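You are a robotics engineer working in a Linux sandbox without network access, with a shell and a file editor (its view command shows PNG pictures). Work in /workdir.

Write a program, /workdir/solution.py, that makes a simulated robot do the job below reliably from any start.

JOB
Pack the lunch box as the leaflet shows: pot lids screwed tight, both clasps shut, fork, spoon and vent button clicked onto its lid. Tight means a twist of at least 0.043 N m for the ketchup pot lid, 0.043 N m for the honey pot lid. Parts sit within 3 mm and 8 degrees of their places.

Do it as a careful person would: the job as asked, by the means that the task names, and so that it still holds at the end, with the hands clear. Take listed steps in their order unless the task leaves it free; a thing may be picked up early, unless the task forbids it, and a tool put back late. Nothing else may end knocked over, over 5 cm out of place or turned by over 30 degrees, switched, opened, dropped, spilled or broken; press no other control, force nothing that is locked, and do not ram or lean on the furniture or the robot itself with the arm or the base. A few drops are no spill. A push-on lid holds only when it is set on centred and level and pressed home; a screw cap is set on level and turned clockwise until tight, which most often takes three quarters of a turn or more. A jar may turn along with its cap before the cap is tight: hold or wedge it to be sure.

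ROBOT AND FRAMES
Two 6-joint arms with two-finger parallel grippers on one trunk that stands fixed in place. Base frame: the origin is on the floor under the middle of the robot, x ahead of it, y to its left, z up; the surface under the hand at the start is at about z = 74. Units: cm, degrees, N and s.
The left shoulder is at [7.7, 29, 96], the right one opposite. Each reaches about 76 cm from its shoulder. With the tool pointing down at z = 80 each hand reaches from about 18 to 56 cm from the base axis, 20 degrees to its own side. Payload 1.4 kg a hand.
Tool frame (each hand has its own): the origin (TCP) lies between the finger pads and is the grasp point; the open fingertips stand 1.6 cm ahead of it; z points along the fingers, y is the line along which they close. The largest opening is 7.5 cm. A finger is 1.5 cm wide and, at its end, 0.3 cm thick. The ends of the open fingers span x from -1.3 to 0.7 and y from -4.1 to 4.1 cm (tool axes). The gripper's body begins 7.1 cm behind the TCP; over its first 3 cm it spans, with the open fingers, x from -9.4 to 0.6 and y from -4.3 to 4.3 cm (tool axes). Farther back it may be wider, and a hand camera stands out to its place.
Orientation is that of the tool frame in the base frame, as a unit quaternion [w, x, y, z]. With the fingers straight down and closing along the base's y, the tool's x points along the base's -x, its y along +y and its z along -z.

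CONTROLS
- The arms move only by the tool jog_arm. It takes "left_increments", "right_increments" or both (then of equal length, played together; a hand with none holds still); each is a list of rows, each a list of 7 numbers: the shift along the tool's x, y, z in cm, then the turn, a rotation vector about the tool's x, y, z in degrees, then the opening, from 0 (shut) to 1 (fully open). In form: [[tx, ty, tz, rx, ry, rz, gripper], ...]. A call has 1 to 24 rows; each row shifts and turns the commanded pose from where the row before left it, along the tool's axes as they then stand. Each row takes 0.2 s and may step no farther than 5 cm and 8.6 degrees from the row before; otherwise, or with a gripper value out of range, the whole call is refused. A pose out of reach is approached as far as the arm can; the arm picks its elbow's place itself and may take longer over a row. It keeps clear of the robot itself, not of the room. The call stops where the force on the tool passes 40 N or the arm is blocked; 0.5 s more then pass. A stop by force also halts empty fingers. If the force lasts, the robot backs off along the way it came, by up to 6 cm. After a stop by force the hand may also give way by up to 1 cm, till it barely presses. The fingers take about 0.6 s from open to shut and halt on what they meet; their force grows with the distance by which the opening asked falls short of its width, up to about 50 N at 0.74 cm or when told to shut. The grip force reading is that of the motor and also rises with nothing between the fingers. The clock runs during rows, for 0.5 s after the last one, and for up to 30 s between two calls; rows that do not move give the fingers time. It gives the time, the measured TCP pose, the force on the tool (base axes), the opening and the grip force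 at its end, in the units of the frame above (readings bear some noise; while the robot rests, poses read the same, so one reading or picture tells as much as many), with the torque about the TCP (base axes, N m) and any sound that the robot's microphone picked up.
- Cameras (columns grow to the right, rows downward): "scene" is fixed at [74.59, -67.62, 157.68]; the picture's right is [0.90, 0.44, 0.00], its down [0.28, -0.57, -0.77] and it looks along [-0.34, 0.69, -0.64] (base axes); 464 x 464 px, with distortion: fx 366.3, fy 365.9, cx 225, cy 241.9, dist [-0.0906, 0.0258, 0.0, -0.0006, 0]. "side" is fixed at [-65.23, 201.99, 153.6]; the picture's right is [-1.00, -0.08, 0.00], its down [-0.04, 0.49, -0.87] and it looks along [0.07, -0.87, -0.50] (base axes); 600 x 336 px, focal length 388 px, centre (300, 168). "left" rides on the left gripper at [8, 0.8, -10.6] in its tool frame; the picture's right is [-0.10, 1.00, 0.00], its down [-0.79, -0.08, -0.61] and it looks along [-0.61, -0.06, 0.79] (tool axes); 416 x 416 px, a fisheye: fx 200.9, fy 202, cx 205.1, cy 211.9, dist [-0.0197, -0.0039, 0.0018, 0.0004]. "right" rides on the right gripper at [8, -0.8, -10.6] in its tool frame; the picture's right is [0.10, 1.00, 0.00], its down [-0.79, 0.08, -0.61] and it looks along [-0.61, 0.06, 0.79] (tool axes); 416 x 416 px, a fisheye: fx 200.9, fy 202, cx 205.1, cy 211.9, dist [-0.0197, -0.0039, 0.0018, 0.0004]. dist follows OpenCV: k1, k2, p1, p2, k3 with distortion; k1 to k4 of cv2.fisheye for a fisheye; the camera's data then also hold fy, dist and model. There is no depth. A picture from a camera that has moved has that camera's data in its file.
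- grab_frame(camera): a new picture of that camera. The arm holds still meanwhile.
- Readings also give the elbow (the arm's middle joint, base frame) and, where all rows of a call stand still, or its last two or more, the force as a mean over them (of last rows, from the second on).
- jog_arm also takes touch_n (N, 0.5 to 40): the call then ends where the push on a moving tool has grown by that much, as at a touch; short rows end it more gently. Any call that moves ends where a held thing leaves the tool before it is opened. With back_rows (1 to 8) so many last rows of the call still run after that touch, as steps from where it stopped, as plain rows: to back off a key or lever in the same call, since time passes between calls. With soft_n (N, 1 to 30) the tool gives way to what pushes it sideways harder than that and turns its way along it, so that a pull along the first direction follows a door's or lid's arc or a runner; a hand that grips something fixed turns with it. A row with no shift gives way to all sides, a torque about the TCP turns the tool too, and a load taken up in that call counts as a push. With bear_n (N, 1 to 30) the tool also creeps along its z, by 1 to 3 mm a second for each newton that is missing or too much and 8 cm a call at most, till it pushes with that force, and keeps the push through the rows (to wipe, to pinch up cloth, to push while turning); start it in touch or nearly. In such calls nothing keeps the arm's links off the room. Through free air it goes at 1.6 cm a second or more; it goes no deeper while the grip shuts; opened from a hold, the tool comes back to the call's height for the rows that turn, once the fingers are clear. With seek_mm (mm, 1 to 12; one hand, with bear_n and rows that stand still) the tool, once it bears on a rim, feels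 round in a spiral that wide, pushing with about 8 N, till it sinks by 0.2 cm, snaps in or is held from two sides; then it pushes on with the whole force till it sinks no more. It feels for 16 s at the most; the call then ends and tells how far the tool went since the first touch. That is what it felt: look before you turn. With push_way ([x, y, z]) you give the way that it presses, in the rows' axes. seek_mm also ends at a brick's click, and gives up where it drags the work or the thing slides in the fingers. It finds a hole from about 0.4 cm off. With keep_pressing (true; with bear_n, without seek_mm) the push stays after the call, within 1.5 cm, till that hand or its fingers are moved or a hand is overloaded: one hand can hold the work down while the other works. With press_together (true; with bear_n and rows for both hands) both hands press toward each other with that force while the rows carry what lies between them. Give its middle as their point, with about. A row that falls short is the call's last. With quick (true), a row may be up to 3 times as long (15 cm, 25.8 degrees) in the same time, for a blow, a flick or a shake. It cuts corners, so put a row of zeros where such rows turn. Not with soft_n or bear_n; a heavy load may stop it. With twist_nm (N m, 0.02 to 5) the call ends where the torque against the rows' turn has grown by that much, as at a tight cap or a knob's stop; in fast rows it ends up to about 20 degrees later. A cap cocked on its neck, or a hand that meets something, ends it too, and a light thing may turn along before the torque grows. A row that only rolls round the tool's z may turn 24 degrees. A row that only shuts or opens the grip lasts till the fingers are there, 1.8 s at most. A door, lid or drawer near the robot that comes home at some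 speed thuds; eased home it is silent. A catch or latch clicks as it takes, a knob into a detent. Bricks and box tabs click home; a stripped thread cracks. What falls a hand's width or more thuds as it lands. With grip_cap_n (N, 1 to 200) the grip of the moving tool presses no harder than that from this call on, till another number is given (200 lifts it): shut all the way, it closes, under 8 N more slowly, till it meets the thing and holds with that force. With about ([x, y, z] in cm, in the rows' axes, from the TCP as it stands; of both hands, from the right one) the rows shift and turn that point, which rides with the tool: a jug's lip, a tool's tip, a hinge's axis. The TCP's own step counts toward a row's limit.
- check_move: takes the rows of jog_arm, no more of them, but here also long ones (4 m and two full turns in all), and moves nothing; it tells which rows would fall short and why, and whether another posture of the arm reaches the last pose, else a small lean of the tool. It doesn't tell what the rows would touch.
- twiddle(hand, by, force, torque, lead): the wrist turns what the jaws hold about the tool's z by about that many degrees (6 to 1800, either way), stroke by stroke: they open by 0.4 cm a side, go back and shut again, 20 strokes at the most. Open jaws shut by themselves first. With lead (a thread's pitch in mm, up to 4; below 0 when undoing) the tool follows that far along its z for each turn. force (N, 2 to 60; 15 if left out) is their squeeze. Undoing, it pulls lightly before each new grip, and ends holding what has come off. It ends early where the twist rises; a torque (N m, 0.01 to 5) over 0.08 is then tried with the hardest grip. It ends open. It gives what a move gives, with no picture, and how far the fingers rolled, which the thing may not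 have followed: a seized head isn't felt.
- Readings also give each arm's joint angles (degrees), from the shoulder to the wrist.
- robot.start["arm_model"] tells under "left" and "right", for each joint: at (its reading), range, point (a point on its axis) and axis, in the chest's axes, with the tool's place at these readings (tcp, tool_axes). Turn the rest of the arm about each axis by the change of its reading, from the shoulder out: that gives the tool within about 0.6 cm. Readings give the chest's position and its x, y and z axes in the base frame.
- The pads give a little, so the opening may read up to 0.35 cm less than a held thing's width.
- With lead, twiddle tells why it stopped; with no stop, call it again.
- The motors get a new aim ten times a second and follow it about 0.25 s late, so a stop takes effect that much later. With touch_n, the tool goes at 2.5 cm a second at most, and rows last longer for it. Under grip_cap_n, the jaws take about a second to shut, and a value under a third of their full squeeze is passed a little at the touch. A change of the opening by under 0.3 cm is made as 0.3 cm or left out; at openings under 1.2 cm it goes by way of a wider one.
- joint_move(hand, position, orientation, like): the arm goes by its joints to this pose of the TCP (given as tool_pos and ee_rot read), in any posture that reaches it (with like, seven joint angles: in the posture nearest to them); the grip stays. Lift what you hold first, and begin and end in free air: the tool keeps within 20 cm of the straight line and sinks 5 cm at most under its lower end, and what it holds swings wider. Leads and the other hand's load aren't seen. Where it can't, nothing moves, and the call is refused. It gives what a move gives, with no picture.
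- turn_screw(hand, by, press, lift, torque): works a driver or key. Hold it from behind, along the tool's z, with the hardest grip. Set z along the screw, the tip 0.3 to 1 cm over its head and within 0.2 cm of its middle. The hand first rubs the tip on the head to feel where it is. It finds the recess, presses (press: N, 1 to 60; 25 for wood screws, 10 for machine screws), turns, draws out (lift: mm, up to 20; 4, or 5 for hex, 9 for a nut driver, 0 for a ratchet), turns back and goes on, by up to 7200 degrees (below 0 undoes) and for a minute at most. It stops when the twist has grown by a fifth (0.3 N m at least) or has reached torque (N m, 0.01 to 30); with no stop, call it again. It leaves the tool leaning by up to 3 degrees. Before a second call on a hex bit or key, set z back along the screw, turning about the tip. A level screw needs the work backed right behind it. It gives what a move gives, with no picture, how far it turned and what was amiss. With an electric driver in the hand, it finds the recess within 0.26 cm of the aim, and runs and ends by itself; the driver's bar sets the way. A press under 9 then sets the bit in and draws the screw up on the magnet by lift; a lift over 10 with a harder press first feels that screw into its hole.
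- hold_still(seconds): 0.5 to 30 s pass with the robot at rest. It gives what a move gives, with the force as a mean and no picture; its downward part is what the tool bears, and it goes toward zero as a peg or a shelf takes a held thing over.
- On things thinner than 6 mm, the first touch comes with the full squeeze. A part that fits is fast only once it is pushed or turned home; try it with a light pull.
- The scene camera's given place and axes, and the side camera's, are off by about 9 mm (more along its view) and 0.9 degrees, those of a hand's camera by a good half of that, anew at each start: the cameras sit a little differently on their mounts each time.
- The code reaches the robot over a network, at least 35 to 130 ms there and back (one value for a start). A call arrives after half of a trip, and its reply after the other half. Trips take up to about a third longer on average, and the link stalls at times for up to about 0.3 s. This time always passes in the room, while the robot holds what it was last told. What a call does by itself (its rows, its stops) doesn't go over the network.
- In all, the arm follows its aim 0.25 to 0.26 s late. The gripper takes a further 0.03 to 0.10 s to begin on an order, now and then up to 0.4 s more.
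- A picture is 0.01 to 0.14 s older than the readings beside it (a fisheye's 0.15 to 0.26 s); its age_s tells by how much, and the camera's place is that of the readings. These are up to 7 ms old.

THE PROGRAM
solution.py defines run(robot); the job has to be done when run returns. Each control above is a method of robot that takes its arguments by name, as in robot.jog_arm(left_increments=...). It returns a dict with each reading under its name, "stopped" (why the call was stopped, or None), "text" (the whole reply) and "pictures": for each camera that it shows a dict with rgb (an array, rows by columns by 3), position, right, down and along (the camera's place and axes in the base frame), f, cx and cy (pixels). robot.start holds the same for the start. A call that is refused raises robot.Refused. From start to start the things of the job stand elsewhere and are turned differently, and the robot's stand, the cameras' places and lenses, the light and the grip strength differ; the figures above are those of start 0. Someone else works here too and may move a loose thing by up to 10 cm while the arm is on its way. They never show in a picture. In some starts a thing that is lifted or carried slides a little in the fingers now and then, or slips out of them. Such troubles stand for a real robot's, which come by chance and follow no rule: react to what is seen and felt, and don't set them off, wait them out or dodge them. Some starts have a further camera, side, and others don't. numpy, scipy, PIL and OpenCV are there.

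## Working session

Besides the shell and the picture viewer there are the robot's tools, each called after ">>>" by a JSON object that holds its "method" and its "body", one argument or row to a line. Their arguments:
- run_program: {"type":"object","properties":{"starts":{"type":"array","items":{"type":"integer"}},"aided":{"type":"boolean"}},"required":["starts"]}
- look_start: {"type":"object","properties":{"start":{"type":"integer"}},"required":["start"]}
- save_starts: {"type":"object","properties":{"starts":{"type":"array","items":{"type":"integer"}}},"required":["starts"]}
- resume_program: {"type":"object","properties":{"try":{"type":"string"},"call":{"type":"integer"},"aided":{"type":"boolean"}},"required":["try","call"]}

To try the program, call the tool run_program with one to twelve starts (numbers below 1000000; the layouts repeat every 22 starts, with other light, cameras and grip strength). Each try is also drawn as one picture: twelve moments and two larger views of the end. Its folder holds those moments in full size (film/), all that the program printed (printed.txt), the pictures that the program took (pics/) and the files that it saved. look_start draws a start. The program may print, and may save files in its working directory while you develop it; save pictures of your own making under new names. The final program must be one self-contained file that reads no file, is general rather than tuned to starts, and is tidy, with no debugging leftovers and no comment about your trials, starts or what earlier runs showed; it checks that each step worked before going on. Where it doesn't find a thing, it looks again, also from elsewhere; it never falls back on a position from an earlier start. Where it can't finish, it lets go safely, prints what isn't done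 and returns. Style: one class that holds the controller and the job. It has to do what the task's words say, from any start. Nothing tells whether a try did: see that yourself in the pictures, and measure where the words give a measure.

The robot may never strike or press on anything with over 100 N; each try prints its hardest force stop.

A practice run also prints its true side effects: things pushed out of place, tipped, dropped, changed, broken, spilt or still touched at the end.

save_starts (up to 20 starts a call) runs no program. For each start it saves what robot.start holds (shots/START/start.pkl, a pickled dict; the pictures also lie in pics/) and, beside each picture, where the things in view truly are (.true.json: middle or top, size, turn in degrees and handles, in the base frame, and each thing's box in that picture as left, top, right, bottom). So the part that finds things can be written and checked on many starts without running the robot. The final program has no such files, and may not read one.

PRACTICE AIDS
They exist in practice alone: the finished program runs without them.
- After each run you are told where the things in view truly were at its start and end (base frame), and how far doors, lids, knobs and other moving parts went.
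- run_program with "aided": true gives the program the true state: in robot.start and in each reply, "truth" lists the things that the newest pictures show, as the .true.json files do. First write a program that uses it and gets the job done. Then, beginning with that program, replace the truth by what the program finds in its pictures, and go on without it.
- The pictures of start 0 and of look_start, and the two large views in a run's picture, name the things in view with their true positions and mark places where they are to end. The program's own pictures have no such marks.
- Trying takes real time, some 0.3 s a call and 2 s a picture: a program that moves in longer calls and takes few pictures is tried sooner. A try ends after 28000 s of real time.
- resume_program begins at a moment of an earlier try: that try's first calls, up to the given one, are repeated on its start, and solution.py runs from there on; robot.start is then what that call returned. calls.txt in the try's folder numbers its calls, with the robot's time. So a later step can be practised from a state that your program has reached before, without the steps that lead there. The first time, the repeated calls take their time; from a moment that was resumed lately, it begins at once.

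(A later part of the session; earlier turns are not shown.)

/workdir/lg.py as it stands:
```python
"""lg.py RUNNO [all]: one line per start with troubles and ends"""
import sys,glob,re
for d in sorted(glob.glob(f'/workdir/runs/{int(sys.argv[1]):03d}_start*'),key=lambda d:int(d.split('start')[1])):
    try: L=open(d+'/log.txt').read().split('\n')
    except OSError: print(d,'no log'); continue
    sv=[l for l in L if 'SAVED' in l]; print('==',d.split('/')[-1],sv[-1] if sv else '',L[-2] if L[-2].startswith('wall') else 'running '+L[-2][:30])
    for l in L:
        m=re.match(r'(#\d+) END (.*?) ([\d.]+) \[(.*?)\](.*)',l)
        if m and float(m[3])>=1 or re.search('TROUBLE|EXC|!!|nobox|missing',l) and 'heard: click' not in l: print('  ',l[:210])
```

>>> {"method": "run_program", "body": {
  "starts": [46,47,48,49,50,51,52,53],
  "aided": true
}}

```text
start 46: the program ran to its end; ended at 1341 s after 857 calls; force stops 0; side effects: none; picture: runs/056_start46/film.png
truly, at the start (base frame, cm): lunch box middle [59.4, -14.5, 77.6], turned -90.0 degrees; divider middle [59.7, -34.8, 77.5], turned -90.0 degrees; divider middle [59.7, -39.2, 77.5], turned -90.0 degrees; ice pack middle [67.8, -45.4, 75.5], turned 77.0 degrees; egg bread finger middle [42.7, -39.8, 75.6], turned -87.0 degrees; egg bread finger middle [38.1, -49.5, 75.6], turned -82.0 degrees; pink snack cup middle [38.4, -23.5, 76.1], turned 117.0 degrees; purple snack cup middle [33.4, -31.4, 75.9], turned -177.0 degrees; cherry tomato middle [47.4, -32.9, 76.2], turned -90.0 degrees; round cheese middle [52.8, -29.6, 75.8], turned -98.0 degrees; ketchup pot middle [37.6, 15.7, 76.5], turned 65.0 degrees; honey pot middle [34.7, 0.1, 76.5], turned -83.0 degrees; lunch box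 lid middle [56.6, 16.8, 76.2], turned 83.0 degrees; ketchup pot lid middle [41.7, 7.4, 75.4], turned 59.0 degrees; honey pot lid middle [36.0, 23.8, 75.0], turned -148.0 degrees; lunch fork middle [47.2, -6.4, 75.3], turned -90.0 degrees
truly, at the end (base frame, cm): lunch box middle [43.6, -12.5, 77.6], turned -90.0 degrees; divider middle [43.5, -8.5, 77.4], turned -90.0 degrees; divider middle [43.5, -16.3, 77.4], turned -90.0 degrees; ice pack middle [43.5, -4.7, 75.9], turned 90.0 degrees; egg bread finger middle [43.7, -4.6, 79.0], turned -90.0 degrees; egg bread finger middle [43.6, -4.7, 77.4], turned -90.0 degrees; pink snack cup middle [47.4, -12.4, 76.5], turned 108.0 degrees; purple snack cup middle [40.1, -12.4, 76.5], turned -171.0 degrees; ketchup pot middle [47.1, -20.2, 76.9], turned -110.0 degrees; honey pot middle [40.0, -20.2, 76.9], turned 12.0 degrees; lunch box lid middle [43.5, -12.5, 81.4], turned -90.0 degrees; ketchup pot lid middle [47.1, -20.2, 78.3], turned -161.0 degrees; honey pot lid middle [40.0, -20.2, 78.3], turned -71.0 degrees; lunch fork middle [48.0, -12.5, 81.6], turned -90.0 degrees; lunch spoon middle [39.1, -12.5, 81.6], turned -90.0 degrees; vent button middle [43.6, -4.5, 81.7], turned 170.0 degrees
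The lunch box is packed.

start 47: the program ran to its end; ended at 1857 s after 1241 calls; force stops 0; side effects: none; picture: runs/056_start47/film.png
truly, at the start (base frame, cm): lunch box middle [48.5, -9.0, 77.6], turned -90.0 degrees; divider middle [49.0, -29.3, 77.5], turned -90.0 degrees; divider middle [49.0, -33.7, 77.5], turned -90.0 degrees; ice pack middle [55.9, -47.4, 75.2], turned 128.0 degrees; egg bread finger middle [35.4, -47.2, 75.3], turned -95.0 degrees; egg bread finger middle [34.4, -40.9, 75.6], turned -95.0 degrees; pink snack cup middle [24.9, -16.5, 76.1], turned -144.0 degrees; purple snack cup middle [29.3, -31.8, 76.1], turned -139.0 degrees; cherry tomato middle [36.7, -27.5, 76.2], turned -90.0 degrees; round cheese middle [22.5, -2.5, 75.5], turned -86.0 degrees; ketchup pot middle [26.6, -24.2, 76.5], turned 91.0 degrees; honey pot middle [25.7, 8.2, 76.5], turned 161.0 degrees; lunch box lid middle [45.6, 29.4, 76.1], turned -76.0 degrees; ketchup pot lid middle [54.2, 11.2, 75.4], turned -70.0 degrees; honey pot lid middle [24.4, 19.1, 75.4], turned -51.0 degrees; lunch fork middle [36.3, -1.0, 75.3], turned -90.0 degrees
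truly, at the end (base frame, cm): lunch box middle [31.3, -10.2, 77.6], turned -57.0 degrees; divider middle [29.3, -6.9, 77.4], turned -57.0 degrees; divider middle [33.5, -13.4, 77.4], turned -57.0 degrees; egg bread finger middle [26.5, -4.0, 77.4], turned -57.0 degrees; pink snack cup middle [34.5, -8.2, 76.5], turned -142.0 degrees; honey pot middle [32.5, -18.7, 76.9], turned -46.0 degrees; lunch box lid middle [31.3, -10.3, 81.4], turned -57.0 degrees; ketchup pot lid middle [38.6, -14.8, 78.3], turned 103.0 degrees; honey pot lid middle [32.5, -18.7, 78.3], turned 54.0 degrees; lunch fork middle [24.2, -14.8, 75.3], turned -60.0 degrees; lunch spoon middle [27.7, -12.7, 81.6], turned -57.0 degrees; vent button middle [27.0, -3.6, 81.7], turned 18.0 degrees; right lunch box clasp middle [37.9, -20.4, 80.3], turned to -0.0 degrees (shut 0.0, open 100.0); divider stand middle [49.0, -31.6, 75.7], turned -91.0 degrees; egg carrier middle [47.5, 52.5, 77.0], turned -90.0 degrees; red napkin middle [45.6, -62.2, 75.6], its own corners [[41.7, -65.0, 74.1], [36.1, -58.5, 74.1], [43.7, -52.6, 75.0], [56.6, -71.2, 74.1]], 27% lying open
truly, parts that move: left lunch box clasp turns from 0 (shut) to 100 (open) degrees: -0 at the start, -0 to -0 on the way, -0 at the end; right lunch box clasp turns from 0 (shut) to 100 (open) degrees: -0 at the start, -0 to -0 on the way, -0 at the end
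Trying again: the box is not where it was.
Trying again: the fingers do not get down beside the vent button.
Trying again: the box is not where it was.
Trying again: the fork is out of reach.
Trying again: the fork is out of reach.
Trying again: the fork is out of reach.
Trying again: the fork is out of reach.
Trying again: the fork is out of reach.
Trying again: the fork is out of reach.
Not done: fork

start 48: the program ran to its end; ended at 1371 s after 870 calls; force stops 0; side effects: none; picture: runs/056_start48/film.png
truly, at the start (base frame, cm): lunch box middle [53.7, 3.6, 77.6], turned -89.0 degrees; divider middle [54.5, -16.7, 77.5], turned -89.0 degrees; divider middle [54.5, -21.1, 77.5], turned -89.0 degrees; ice pack middle [58.4, -30.2, 75.5], turned 101.0 degrees; egg bread finger middle [37.6, -22.2, 75.6], turned -86.0 degrees; egg bread finger middle [29.8, -34.1, 75.4], turned -142.0 degrees; pink snack cup middle [28.3, -6.1, 76.0], turned 71.0 degrees; purple snack cup middle [41.1, -31.2, 76.1], turned -176.0 degrees; cherry tomato middle [42.1, -15.1, 76.2], turned -89.0 degrees; round cheese middle [30.2, 5.5, 75.8], turned -7.0 degrees; ketchup pot middle [35.5, 16.1, 76.5], turned -75.0 degrees; honey pot middle [26.5, 15.3, 76.1], turned -35.0 degrees; lunch box lid middle [52.7, 30.3, 76.2], turned -88.0 degrees; ketchup pot lid middle [34.3, 22.6, 75.4], turned 161.0 degrees; honey pot lid middle [27.2, 37.8, 75.1], turned 3.0 degrees; lunch fork middle [41.3, 11.4, 75.3], turned -89.0 degrees
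truly, at the end (base frame, cm): lunch box middle [42.6, 2.8, 77.6], turned -78.0 degrees; divider middle [43.4, -1.1, 77.4], turned -78.0 degrees; divider middle [41.9, 6.7, 77.4], turned -78.0 degrees; egg bread finger middle [40.9, 10.2, 77.4], turned -76.0 degrees; purple snack cup middle [39.3, 2.2, 76.5], turned -152.0 degrees; ketchup pot middle [47.8, -4.0, 76.9], turned -3.0 degrees; lunch box lid middle [42.6, 2.8, 81.4], turned -78.0 degrees; ketchup pot lid middle [47.8, -4.0, 78.3], turned -155.0 degrees; honey pot lid middle [40.7, -5.5, 78.3], turned -72.0 degrees; lunch fork middle [46.9, 3.7, 81.6], turned -78.0 degrees; lunch spoon middle [38.3, 1.9, 81.6], turned -78.0 degrees; vent button middle [40.9, 10.6, 81.7], turned 25.0 degrees; left lunch box clasp middle [40.1, 14.7, 80.3], turned to -0.0 degrees (shut 0.0, open 100.0); red napkin middle [50.6, -52.2, 75.6], its own corners [[46.7, -55.0, 74.1], [41.1, -48.5, 74.1], [48.7, -42.6, 75.0], [61.6, -61.2, 74.1]], 27% lying open; right lunch box clasp middle [45.2, -9.1, 80.3], turned to -0.0 degrees (shut 0.0, open 100.0); divider stand middle [54.5, -18.9, 75.7], turned -89.0 degrees
truly, parts that move: right lunch box clasp turns from 0 (shut) to 100 (open) degrees: 100 at the start, -0 to 100 on the way, -0 at the end; left lunch box clasp turns from 0 (shut) to 100 (open) degrees: 100 at the start, -0 to 100 on the way, -0 at the end
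Trying again: the bread is out of reach.
Trying again: the bread is not where it was.
The lunch box is packed.

start 49: the program ran to its end; ended at 1392 s after 921 calls; force stops 0; side effects: none; picture: runs/056_start49/film.png
truly, at the start (base frame, cm): lunch box middle [52.4, -17.1, 77.6], turned 85.0 degrees; divider middle [49.0, -34.3, 77.5], turned -90.0 degrees; divider middle [49.0, -38.7, 77.5], turned -90.0 degrees; ice pack middle [44.8, -48.9, 75.5], turned 162.0 degrees; egg bread finger middle [32.0, -39.5, 75.6], turned -87.0 degrees; egg bread finger middle [28.6, -51.2, 75.5], turned -161.0 degrees; pink snack cup middle [29.0, -22.5, 76.1], turned -90.0 degrees; purple snack cup middle [24.2, -31.8, 76.1], turned -73.0 degrees; cherry tomato middle [36.7, -32.5, 76.2], turned -90.0 degrees; round cheese middle [39.8, 3.5, 75.8], turned -15.0 degrees; ketchup pot middle [28.2, -11.1, 76.5], turned -169.0 degrees; honey pot middle [24.8, 3.0, 76.5], turned 144.0 degrees; lunch box lid middle [45.0, 14.5, 76.2], turned 0.0 degrees; ketchup pot lid middle [25.3, 10.6, 75.4], turned 135.0 degrees; honey pot lid middle [22.6, 23.2, 75.0], turned -172.0 degrees; lunch fork middle [36.3, -6.0, 75.3], turned -90.0 degrees
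truly, at the end (base frame, cm): lunch box middle [40.4, -12.5, 77.6], turned 101.0 degrees; divider middle [41.1, -16.4, 77.4], turned -79.0 degrees; divider middle [39.7, -8.7, 77.4], turned -79.0 degrees; egg bread finger middle [42.0, -20.3, 79.0], turned -77.0 degrees; pink snack cup middle [37.0, -13.2, 76.5], turned -89.0 degrees; round cheese middle [43.9, -11.8, 76.6], turned -84.0 degrees; ketchup pot middle [35.3, -5.6, 76.9], turned -105.0 degrees; honey pot middle [42.5, -4.1, 76.9], turned 140.0 degrees; lunch box lid middle [40.3, -12.6, 81.4], turned 101.0 degrees; ketchup pot lid middle [35.3, -5.6, 78.3], turned -122.0 degrees; honey pot lid middle [42.5, -4.1, 78.3], turned 53.0 degrees; lunch fork middle [36.0, -13.4, 81.6], turned 101.0 degrees; lunch spoon middle [44.6, -11.8, 81.6], turned 101.0 degrees; vent button middle [41.9, -20.5, 81.7], turned 136.0 degrees; left lunch box clasp middle [42.7, -24.4, 80.3], turned to -0.0 degrees (shut 0.0, open 100.0); divider stand middle [49.0, -36.4, 75.7], turned -90.0 degrees
truly, parts that move: left lunch box clasp turns from 0 (shut) to 100 (open) degrees: -0 at the start, -0 to -0 on the way, -0 at the end
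Trying again: the honey pot lid is out of reach.
Trying again: the fingers do not get down beside the vent button.
The lunch box is packed.

start 50: the program ran to its end; ended at 1264 s after 837 calls; force stops 0; side effects: none; picture: runs/056_start50/film.png
truly, at the start (base frame, cm): lunch box middle [54.5, -4.0, 77.6], turned -89.0 degrees; divider middle [55.4, -24.3, 77.5], turned -89.0 degrees; divider middle [55.5, -28.7, 77.5], turned -89.0 degrees; ice pack middle [58.7, -40.1, 75.5], turned -105.0 degrees; egg bread finger middle [38.5, -29.8, 75.6], turned -86.0 degrees; egg bread finger middle [38.8, -40.2, 75.6], turned -90.0 degrees; pink snack cup middle [30.4, -11.3, 76.1], turned -154.0 degrees; purple snack cup middle [35.4, -21.7, 76.1], turned -89.0 degrees; cherry tomato middle [43.1, -22.7, 76.2], turned -89.0 degrees; round cheese middle [27.4, -24.7, 75.0], turned 15.0 degrees; ketchup pot middle [36.5, 3.4, 76.5], turned -143.0 degrees; honey pot middle [31.5, 13.9, 76.5], turned -88.0 degrees; lunch box lid middle [55.9, 32.7, 76.0], turned 108.0 degrees; ketchup pot lid middle [30.9, 19.8, 75.4], turned 179.0 degrees; honey pot lid middle [28.3, 26.6, 75.2], turned -177.0 degrees; lunch fork middle [42.2, 3.8, 75.3], turned -89.0 degrees
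truly, at the end (base frame, cm): lunch box middle [40.9, 0.6, 77.6], turned -81.0 degrees; divider middle [40.4, 4.5, 77.4], turned -81.0 degrees; divider middle [41.5, -3.2, 77.4], turned -80.0 degrees; ketchup pot middle [45.7, -6.4, 76.9], turned -10.0 degrees; honey pot middle [38.7, -7.6, 76.9], turned 116.0 degrees; lunch box lid middle [40.9, 0.6, 81.4], turned -81.0 degrees; ketchup pot lid middle [45.7, -6.4, 78.3], turned -17.0 degrees; honey pot lid middle [38.7, -7.6, 78.3], turned 14.0 degrees; lunch fork middle [45.2, 1.3, 81.6], turned -81.0 degrees; lunch spoon middle [36.5, -0.1, 81.6], turned -81.0 degrees; vent button middle [39.6, 8.5, 81.7], turned 49.0 degrees; left lunch box clasp middle [39.0, 12.6, 80.3], turned to -0.0 degrees (shut 0.0, open 100.0); right lunch box clasp middle [42.9, -11.3, 80.3], turned to -0.0 degrees (shut 0.0, open 100.0); red napkin middle [50.6, -57.2, 75.6], its own corners [[46.7, -60.0, 74.1], [41.1, -53.5, 74.1], [48.7, -47.6, 75.0], [61.6, -66.2, 74.1]], 27% lying open; divider stand middle [55.5, -26.4, 75.7], turned -89.0 degrees; egg carrier middle [52.5, 57.5, 77.0], turned -90.0 degrees
truly, parts that move: left lunch box clasp turns from 0 (shut) to 100 (open) degrees: -0 at the start, -0 to -0 on the way, -0 at the end; right lunch box clasp turns from 0 (shut) to 100 (open) degrees: -0 at the start, -0 to -0 on the way, -0 at the end
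The lunch box is packed.

start 51: the program ran to its end; ended at 1668 s after 1060 calls; force stops 0; side effects: none; picture: runs/056_start51/film.png
truly, at the start (base frame, cm): lunch box middle [55.0, -6.3, 77.6], turned 84.0 degrees; divider middle [54.1, -29.4, 77.5], turned -90.0 degrees; divider middle [54.1, -33.8, 77.5], turned -90.0 degrees; ice pack middle [57.9, -40.8, 75.5], turned -69.0 degrees; egg bread finger middle [33.8, -36.4, 75.6], turned 80.0 degrees; egg bread finger middle [34.6, -46.4, 75.5], turned -67.0 degrees; pink snack cup middle [30.7, -18.0, 76.1], turned 105.0 degrees; purple snack cup middle [34.1, -26.5, 76.1], turned -90.0 degrees; cherry tomato middle [41.8, -27.7, 76.2], turned -90.0 degrees; round cheese middle [33.9, -9.2, 75.8], turned -90.0 degrees; ketchup pot middle [25.8, 25.9, 75.7], turned -45.0 degrees; honey pot middle [33.3, 6.3, 76.5], turned -90.0 degrees; lunch box lid middle [58.4, 21.4, 76.1], turned -2.0 degrees; ketchup pot lid middle [36.8, 30.3, 74.6], turned -177.0 degrees; honey pot lid middle [36.3, 21.5, 75.4], turned 30.0 degrees; lunch fork middle [41.2, -1.2, 75.3], turned -90.0 degrees
truly, at the end (base frame, cm): lunch box middle [40.8, -8.0, 77.6], turned 111.0 degrees; divider middle [39.3, -4.5, 77.4], turned -69.0 degrees; egg bread finger middle [43.6, -15.4, 77.4], turned 113.0 degrees; egg bread finger middle [43.6, -15.4, 79.0], turned -68.0 degrees; honey pot middle [41.3, 0.5, 76.9], turned 100.0 degrees; lunch box lid middle [40.8, -8.1, 81.4], turned 111.0 degrees; ketchup pot lid middle [34.5, -2.0, 78.3], turned 53.0 degrees; honey pot lid middle [41.3, 0.5, 78.3], turned 85.0 degrees; lunch fork middle [36.7, -9.7, 81.6], turned 111.0 degrees; lunch spoon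 middle [44.9, -6.5, 81.6], turned 112.0 degrees; vent button middle [43.7, -15.5, 81.7], turned 146.0 degrees; left lunch box clasp middle [45.2, -19.3, 80.3], turned to -0.0 degrees (shut 0.0, open 100.0); divider stand middle [54.1, -31.5, 75.7], turned -89.0 degrees; egg carrier middle [52.5, 52.5, 77.0], turned -90.0 degrees; right lunch box clasp middle [36.3, 3.3, 80.3], turned to -0.0 degrees (shut 0.0, open 100.0); red napkin middle [50.6, -62.2, 75.6], its own corners [[46.7, -65.0, 74.1], [41.1, -58.5, 74.1], [48.7, -52.6, 75.0], [61.6, -71.2, 74.1]], 27% lying open
truly, parts that move: left lunch box clasp turns from 0 (shut) to 100 (open) degrees: -0 at the start, -0 to -0 on the way, -0 at the end; right lunch box clasp turns from 0 (shut) to 100 (open) degrees: -0 at the start, -0 to -0 on the way, -0 at the end
Trying again: the box lid does not go into its place.
The lunch box is packed.

start 52: the program ran to its end; ended at 1624 s after 994 calls; force stops 0; side effects: none; picture: runs/056_start52/film.png
truly, at the start (base frame, cm): lunch box middle [53.1, -14.6, 77.6], turned -90.0 degrees; divider middle [53.5, -34.9, 77.5], turned -90.0 degrees; divider middle [53.5, -39.3, 77.5], turned -90.0 degrees; ice pack middle [57.2, -50.3, 75.5], turned -126.0 degrees; egg bread finger middle [36.4, -40.0, 75.6], turned -87.0 degrees; egg bread finger middle [34.0, -46.6, 75.6], turned 97.0 degrees; pink snack cup middle [41.2, -55.2, 75.3], turned -177.0 degrees; purple snack cup middle [33.5, -31.8, 76.1], turned -90.0 degrees; cherry tomato middle [41.2, -33.0, 76.2], turned -90.0 degrees; round cheese middle [27.4, -10.4, 75.5], turned 10.0 degrees; ketchup pot middle [47.7, 1.5, 76.5], turned 179.0 degrees; honey pot middle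 [30.1, 1.0, 76.5], turned -170.0 degrees; lunch box lid middle [54.1, 20.3, 76.0], turned -20.0 degrees; ketchup pot lid middle [60.8, 2.3, 75.4], turned -103.0 degrees; honey pot lid middle [31.2, 17.3, 75.4], turned 104.0 degrees; lunch fork middle [40.9, -6.5, 75.3], turned -90.0 degrees
truly, at the end (base frame, cm): lunch box middle [37.2, 0.6, 77.6], turned -85.0 degrees; divider middle [36.9, 4.5, 77.4], turned -85.0 degrees; divider middle [37.5, -3.2, 77.4], turned -85.0 degrees; egg bread finger middle [38.9, 8.5, 77.4], turned 94.0 degrees; pink snack cup middle [41.5, 1.3, 76.5], turned -146.0 degrees; ketchup pot middle [41.4, -6.8, 76.9], turned 86.0 degrees; lunch box lid middle [37.1, 0.6, 81.4], turned -85.0 degrees; ketchup pot lid middle [41.4, -6.8, 78.3], turned 70.0 degrees; lunch fork middle [41.5, 1.0, 81.6], turned -85.0 degrees; lunch spoon middle [32.7, 0.2, 81.6], turned -85.0 degrees; vent button middle [36.4, 8.6, 81.7], turned 81.0 degrees; left lunch box clasp middle [36.1, 12.7, 80.3], turned to -0.0 degrees (shut 0.0, open 100.0); right lunch box clasp middle [38.2, -11.4, 80.3], turned to -0.0 degrees (shut 0.0, open 100.0); egg carrier middle [52.5, 47.5, 77.0], turned -90.0 degrees; divider stand middle [53.4, -37.2, 75.7], turned -90.0 degrees; lunch box board middle [45.1, -14.5, 74.4], turned -90.0 degrees
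truly, parts that move: left lunch box clasp turns from 0 (shut) to 100 (open) degrees: -0 at the start, -0 to -0 on the way, -0 at the end; right lunch box clasp turns from 0 (shut) to 100 (open) degrees: -0 at the start, -0 to -0 on the way, -0 at the end
Trying again: the pink cup is out of reach.
Trying again: the fingers do not get down beside the pink cup.
Trying again: the pink cup is out of reach.
Trying again: the fingers missed the pink cup.
Trying again: the pink cup is out of reach.
The lunch box is packed.

start 53: the program ran to its end; ended at 1867 s after 1198 calls; force stops 0; side effects: none; picture: runs/056_start53/film.png
truly, at the start (base frame, cm): lunch box middle [52.1, -9.6, 77.6], turned 93.0 degrees; divider middle [49.4, -28.4, 77.5], turned -90.0 degrees; divider middle [49.3, -32.8, 77.5], turned -90.0 degrees; ice pack middle [34.2, -48.5, 74.7], turned -91.0 degrees; egg bread finger middle [49.2, -39.9, 75.6], turned 66.0 degrees; egg bread finger middle [27.7, -39.3, 75.6], turned 89.0 degrees; pink snack cup middle [26.2, -15.3, 76.1], turned 138.0 degrees; purple snack cup middle [28.2, -32.1, 76.1], turned 91.0 degrees; cherry tomato middle [37.1, -26.6, 76.2], turned -90.0 degrees; round cheese middle [32.4, -5.4, 75.8], turned 91.0 degrees; ketchup pot middle [26.3, -2.3, 76.5], turned -9.0 degrees; honey pot middle [22.0, 13.9, 76.1], turned -74.0 degrees; lunch box lid middle [48.0, 24.4, 76.2], turned 72.0 degrees; ketchup pot lid middle [29.8, 13.6, 75.4], turned -92.0 degrees; honey pot lid middle [24.7, 25.2, 75.4], turned -30.0 degrees; lunch fork middle [36.7, -0.1, 75.3], turned -90.0 degrees
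truly, at the end (base frame, cm): lunch box middle [39.0, -7.0, 77.6], turned 114.0 degrees; divider middle [37.4, -3.5, 77.4], turned -66.0 degrees; divider middle [40.6, -10.6, 77.4], turned -66.0 degrees; ice pack middle [42.2, -14.1, 75.9], turned -66.0 degrees; egg bread finger middle [42.4, -14.3, 79.0], turned 115.0 degrees; egg bread finger middle [42.4, -14.1, 77.4], turned 114.0 degrees; pink snack cup middle [35.8, -8.4, 76.5], turned 129.0 degrees; purple snack cup middle [42.6, -5.5, 76.5], turned 126.0 degrees; cherry tomato middle [35.8, -8.4, 77.0], turned -57.0 degrees; honey pot middle [39.2, 1.5, 76.9], turned -1.0 degrees; lunch box lid middle [39.1, -6.9, 81.4], turned 114.0 degrees; ketchup pot lid middle [32.6, -1.4, 78.3], turned 102.0 degrees; honey pot lid middle [39.2, 1.5, 78.3], turned 65.0 degrees; lunch fork middle [35.0, -8.7, 81.6], turned 114.0 degrees; lunch spoon middle [43.1, -5.1, 81.6], turned 114.0 degrees; vent button middle [42.3, -14.2, 81.7], turned 175.0 degrees
Trying again: the box is not where it was.
Trying again: the box is not where it was.
Trying again: the box is not where it was.
Trying again: the box is not where it was.
Trying again: the box is not where it was.
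Trying again: the box is not where it was.
Not done: fork
```

```bash
cd /workdir; python3 t_fin.py 56 2>/dev/null; python3 lg.py 56 2>/dev/null | cut -c1-200 | head -60
```

```text
056_start46 n 858 t 1341 trbl 0 | The lunch box is packed. | pink cup [-.1  .2  . ] 0/0 ; tomato [.1 .2 . ] 0/0 ; vent ? ; spoon?
056_start47 n 1242 t 1857 trbl 9 | Not done: fork | bread [-.01 -.65 -.04] 0/0 ; bread [-.13 -.46 -.06] 0/0 ; fork [ -.06 -12.88  -6.3 ] -3/0
056_start48 n 871 t 1371 trbl 2 | The lunch box is packed. | bread [ .21 -.12 -.04] 2/0 ; purple cup [-.1   .25  .  ] 0/0
056_start49 n 922 t 1391 trbl 2 | The lunch box is packed. | tomato [-.06 -.23  .  ] 0/0 ; vent ? ; spoon?
056_start50 n 838 t 1264 trbl 0 | The lunch box is packed. | purple cup [-.02  .26  .  ] 0/0 ; vent ? ; spoon?
056_start51 n 1061 t 1667 trbl 1 | The lunch box is packed. | vent ? ; spoon?
056_start52 n 995 t 1624 trbl 5 | The lunch box is packed. | bread [ .08  2.38 -.04] -1/0 ; bread [-.03  2.29 -.06] -1/0 ; pink cup [-.32  .74  .  ] 0/0 ; tomato [-.28  .04  .  ] 0/0 ; vent ? ; spoon?
056_start53 n 1199 t 1867 trbl 6 | Not done: fork | bread [-.07 -.22 -.04] 0/0 ; bread [-.25 -.14 -.06] 1/0 ; purple cup [-.09 -.3   .  ] 0/0 ; vent ? ; spoon?
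== 056_start46 #855 SAVED end wall 1918 cpu 89 mem 437
== 056_start47 #1241 SAVED fork wall 2611 cpu 115 mem 270
   #723 END vent button 1.00 [0.15 .12 -.13 2.99 -.54 1.17] [-8.08 .03 6.20 62.0 .00]
   #733 nobox (np.float32(0.22497192), np.float32(64.56694))
   #733 nobox (np.float32(0.37705925), np.float32(110.1013))
   #733 nobox (np.float32(0.37248933), np.float32(108.394394))
   #733 TROUBLE the box is not where it was seen_box:1725 < sighted:1829 < bring:1972 < click:2114 < put:1936
   #796 nobox (np.float32(0.07115414), np.float32(25.47318))
   #796 missing vent button [36.5 .51 81.0]
   #814 TROUBLE the fingers do not get down beside the vent button pick:1806 < fetch:1906 < put:1930 < pack:1921 < attempt:2221
   #862 nobox (np.float32(0.0029140983), np.float32(1.2414058))
   #862 nobox (np.float32(0.026277702), np.float32(11.246857))
   #862 nobox (np.float32(0.56720066), np.float32(157.68178))
   #862 TROUBLE the box is not where it was seen_box:1725 < look_again:1314 < attempt:2220
   #908 nobox (np.float32(0.0044287206), np.float32(1.8910637))
   #908 nobox (np.float32(0.020961102), np.float32(7.566958))
   #999 END spoon 1.05 [0.28 -.08 .01 -.48 .32 .14] [0.30 -4.49 6.20 .00 .00]
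   #1056 TROUBLE the fork is out of reach allowed_plan:1770 < approach:1776 < pick:1794 < fetch:1906 < put:1930
   #1057 TROUBLE the fork is out of reach allowed_plan:1770 < approach:1776 < pick:1794 < fetch:1906 < put:1930
   #1103 TROUBLE the fork is out of reach allowed_plan:1770 < approach:1776 < pick:1794 < fetch:1906 < put:1930
   #1149 TROUBLE the fork is out of reach allowed_plan:1770 < approach:1776 < pick:1794 < fetch:1906 < put:1930
   #1195 TROUBLE the fork is out of reach allowed_plan:1770 < approach:1776 < pick:1794 < fetch:1906 < put:1930
   #1241 TROUBLE the fork is out of reach allowed_plan:1770 < approach:1776 < pick:1794 < fetch:1906 < put:1930
== 056_start48 #868 SAVED end wall 1971 cpu 85 mem 271
   #311 TROUBLE the bread is out of reach allowed_plan:1770 < approach:1776 < pick:1794 < fetch:1906 < put:1930
   #316 TROUBLE the bread is not where it was locate:1689 < approach:1785 < pick:1794 < set_aside:1857 < fetch:1905
== 056_start49 #920 SAVED end wall 2069 cpu 93 mem 423
   #505 TROUBLE the honey pot lid is out of reach allowed_plan:1770 < approach:1776 < pick:1794 < fetch:1906 < put:1930
   #699 END box lid 1.14 [0.01 .01 -.13 -.20 .00 -.23] [-.10 .02 5.20 .00 .00]
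   #757 TROUBLE the fingers do not get down beside the vent button pick:1806 < fetch:1906 < put:1930 < pack:1921 < attempt:2221
== 056_start50 #836 SAVED end wall 1776 cpu 77 mem 271
== 056_start51 #1058 SAVED end wall 2421 cpu 96 mem 416
   #831 TROUBLE the box lid does not go into its place insert:2058 < cover:2110 < put:1936 < pack:1921 < attempt:2221
   #895 nobox (np.float32(0.025864374), np.float32(4.1124353))
== 056_start52 #993 SAVED end wall 2220 cpu 110 mem 271
   #372 END pink cup 1.33 [0.01 .37 .12 .46 -.59 -1.43] [-.08 3.96 .40 -52.0 .00]
   #376 TROUBLE the pink cup is out of reach allowed_plan:1770 < approach:1776 < pick:1794 < fetch:1906 < put:1930
   #391 TROUBLE the fingers do not get down beside the pink cup pick:1806 < set_aside:1857 < fetch:1905 < put:1930 < pack:1921
   #439 nobox (np.float32(0.009984275), np.float32(2.4461474))
   #441 TROUBLE the pink cup is out of reach allowed_plan:1770 < approach:1776 < pick:1794 < fetch:1906 < put:1930
   #510 TROUBLE the fingers missed the pink cup pick:1812 < set_aside:1857 < fetch:1905 < put:1930 < pack:1921
   #561 TROUBLE the pink cup is out of reach allowed_plan:1770 < approach:1776 < pick:1794 < set_aside:1857 < fetch:1905
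   #687 END tomato 1.37 [-.26 .29 .26 -.42 -.02 .71] [-.17 3.83 .70 25.0 8.00]
== 056_start53 #1180 SAVED fork wall 2675 cpu 111 mem 270
   #819 END fork 1.28 [0.08 .00 -.18 -2.53 1.16 -.12] [0.04 4.44 6.20 .00 .00]
   #830 nobox (np.float32(0.1670103), np.float32(54.11134))
   #830 nobox (np.float32(0.43627536), np.float32(157.05913))
   #830 nobox (np.float32(0.43923214), np.float32(158.12357))
   #830 TROUBLE the box is not where it was seen_box:1725 < sighted:1829 < bring:1972 < click:2114 < put:1936
   #895 nobox (np.float32(0.19218823), np.float32(50.545506))
   #895 nobox (np.float32(0.5660904), np.float32(144.35306))
   #895 nobox (np.float32(0.56237245), np.float32(143.40497))
   #895 TROUBLE the box is not where it was seen_box:1725 < look_again:1314 < attempt:2220
   #941 nobox (np.float32(0.21028507), np.float32(96.52084))
   #941 missing fork [36.4 -8.70 81.1]
   #953 nobox (np.float32(0.158158), np.float32(52.3503))
   #953 nobox (np.float32(0.42944887), np.float32(152.0249))
   #953 nobox (np.float32(0.4330733), np.float32(153.30795))
   #953 TROUBLE the box is not where it was seen_box:1725 < sighted:1829 < bring:1972 < click:2114 < put:1936
   #1017 missing fork [36.5 -8.44 81.2]
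```

```bash
cd /workdir && ls && wc -l src/*.py && cat src/l_job.py
```

```text
boxfits.pkl
build.py
cal.pkl
cal0.pkl
cam.py
crop.py
dev.py
dev2.py
ed.py
ex
lay.py
lg.py
ll.py
mkr.sh
mounts.pkl
ortho.py
pics
replay.py
runs
shots
show.py
solution.py
src
src_ctx10_start
src_ctx11_start
src_ctx12_start
src_ctx13_start
src_ctx14_start
src_ctx15_start
src_ctx8_start
src_ctx9_start
start0
t_b1.py
t_b2.py
t_bl.py
t_bm.py
t_box.py
t_br.py
t_c.py
t_cal.py
t_cal2.py
t_cal3.py
t_cal4.py
t_ch.py
t_ch2.py
t_circ.py
t_cl.py
t_col.py
t_d1.py
t_du.py
t_dv.py
t_ekf.py
t_end.py
t_f2.py
t_f3.py
t_fin.py
t_fing.py
t_fr.py
t_g2.py
t_g3.py
t_g4.py
t_g5.py
t_g6.py
t_g7.py
t_g8.py
t_geo.py
t_hold.py
t_ih.py
t_ih2.py
t_jit.py
t_k.py
t_kin.py
t_kp.py
t_l1.py
t_l2.py
t_lay.py
t_lead.py
t_leaf.py
t_leaf2.py
t_lid.py
t_m.py
t_mv.py
t_nb.py
t_p1.py
t_p2.py
t_p3.py
t_path.py
t_pl.py
t_pl2.py
t_pl3.py
t_rim.py
t_room.py
t_s1.py
t_s10.py
t_s11.py
t_s2.py
t_s3.py
t_s4.py
t_s5.py
t_s6.py
t_s7.py
t_s8.py
t_s9.py
t_sc.py
t_sl.py
t_soft.py
t_sv.py
t_t.py
t_tk.py
t_tom.py
t_tool.py
t_tr.py
t_v.py
t_vb.py
t_w.py
t_x.py
t_x2.py
t_y.py
v
v7.pkl
vv.py
   212 src/a_geom.py
   316 src/b_vision.py
   301 src/c_parts.py
   259 src/d_control.py
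    44 src/e_see.py
    30 src/f_views.py
   154 src/g_survey.py
   127 src/h_find.py
   182 src/i_plan.py
   235 src/j_handle.py
   316 src/k_steps.py
    55 src/l_job.py
  2231 total
    # ------------------------------------------------------------ the job

    def let_go(self):
        """Puts back whatever is held, and takes both hands clear."""
        for arm in self.arms:
            if arm.held is self.box:
                self.release(arm, 1.5)
            elif arm.held:
                self.lift(arm)
                self.set_down(arm, arm.held.T)
            elif not arm.opening:
                self.grip(arm, min(arm.width + 0.6, WIDEST))
            if self.lowest(arm, self.tool(arm)) < MAT + 8:
                self.rise(arm, MAT + 9)
        for arm in self.arms:
            arm.opening = WIDEST
            self.retire(arm)

    def attempt(self, task, *arguments):
        """Does a task, starting afresh after each mishap; tells whether it got done.

        A LookupError means that a thing is not where it is thought to be, which calls for a look round.
        """
        lost = False
        for count in range(6):
            try:
                if count:
                    self.let_go()
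                if self.parts and (lost or count > 1):
                    self.look_again()
                task(*arguments)
                return True
            except (LookupError, RuntimeError, self.robot.Refused) as trouble:
                print(f"Trying again: {trouble}.")
                self.note("TROUBLE", trouble, where(trouble))
                lost = isinstance(trouble, LookupError)
        return False

    def run(self):
        working = self.attempt(self.survey)
        save(self, "survey")
        self.resume(working)

    def resume(self, working):
        while working and self.steps:
            if self.lid_on and min(self.clasps.values()) < CLASP_SHUT:
                working = self.attempt(self.shut_clasps)
            else:
                working = self.attempt(self.pack, self.steps[0])
            save(self, self.steps[0].name if self.steps else "end")
        self.attempt(self.let_go)
        left = [step.name for step in self.steps] + ["clasps"] * int(min(self.clasps.values()) < CLASP_SHUT)
        if self.doubtful:
            print("May not sit exactly in place:", ", ".join(self.doubtful))
        print("Not done: " + ", ".join(left) if left else "The lunch box is packed.")
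```

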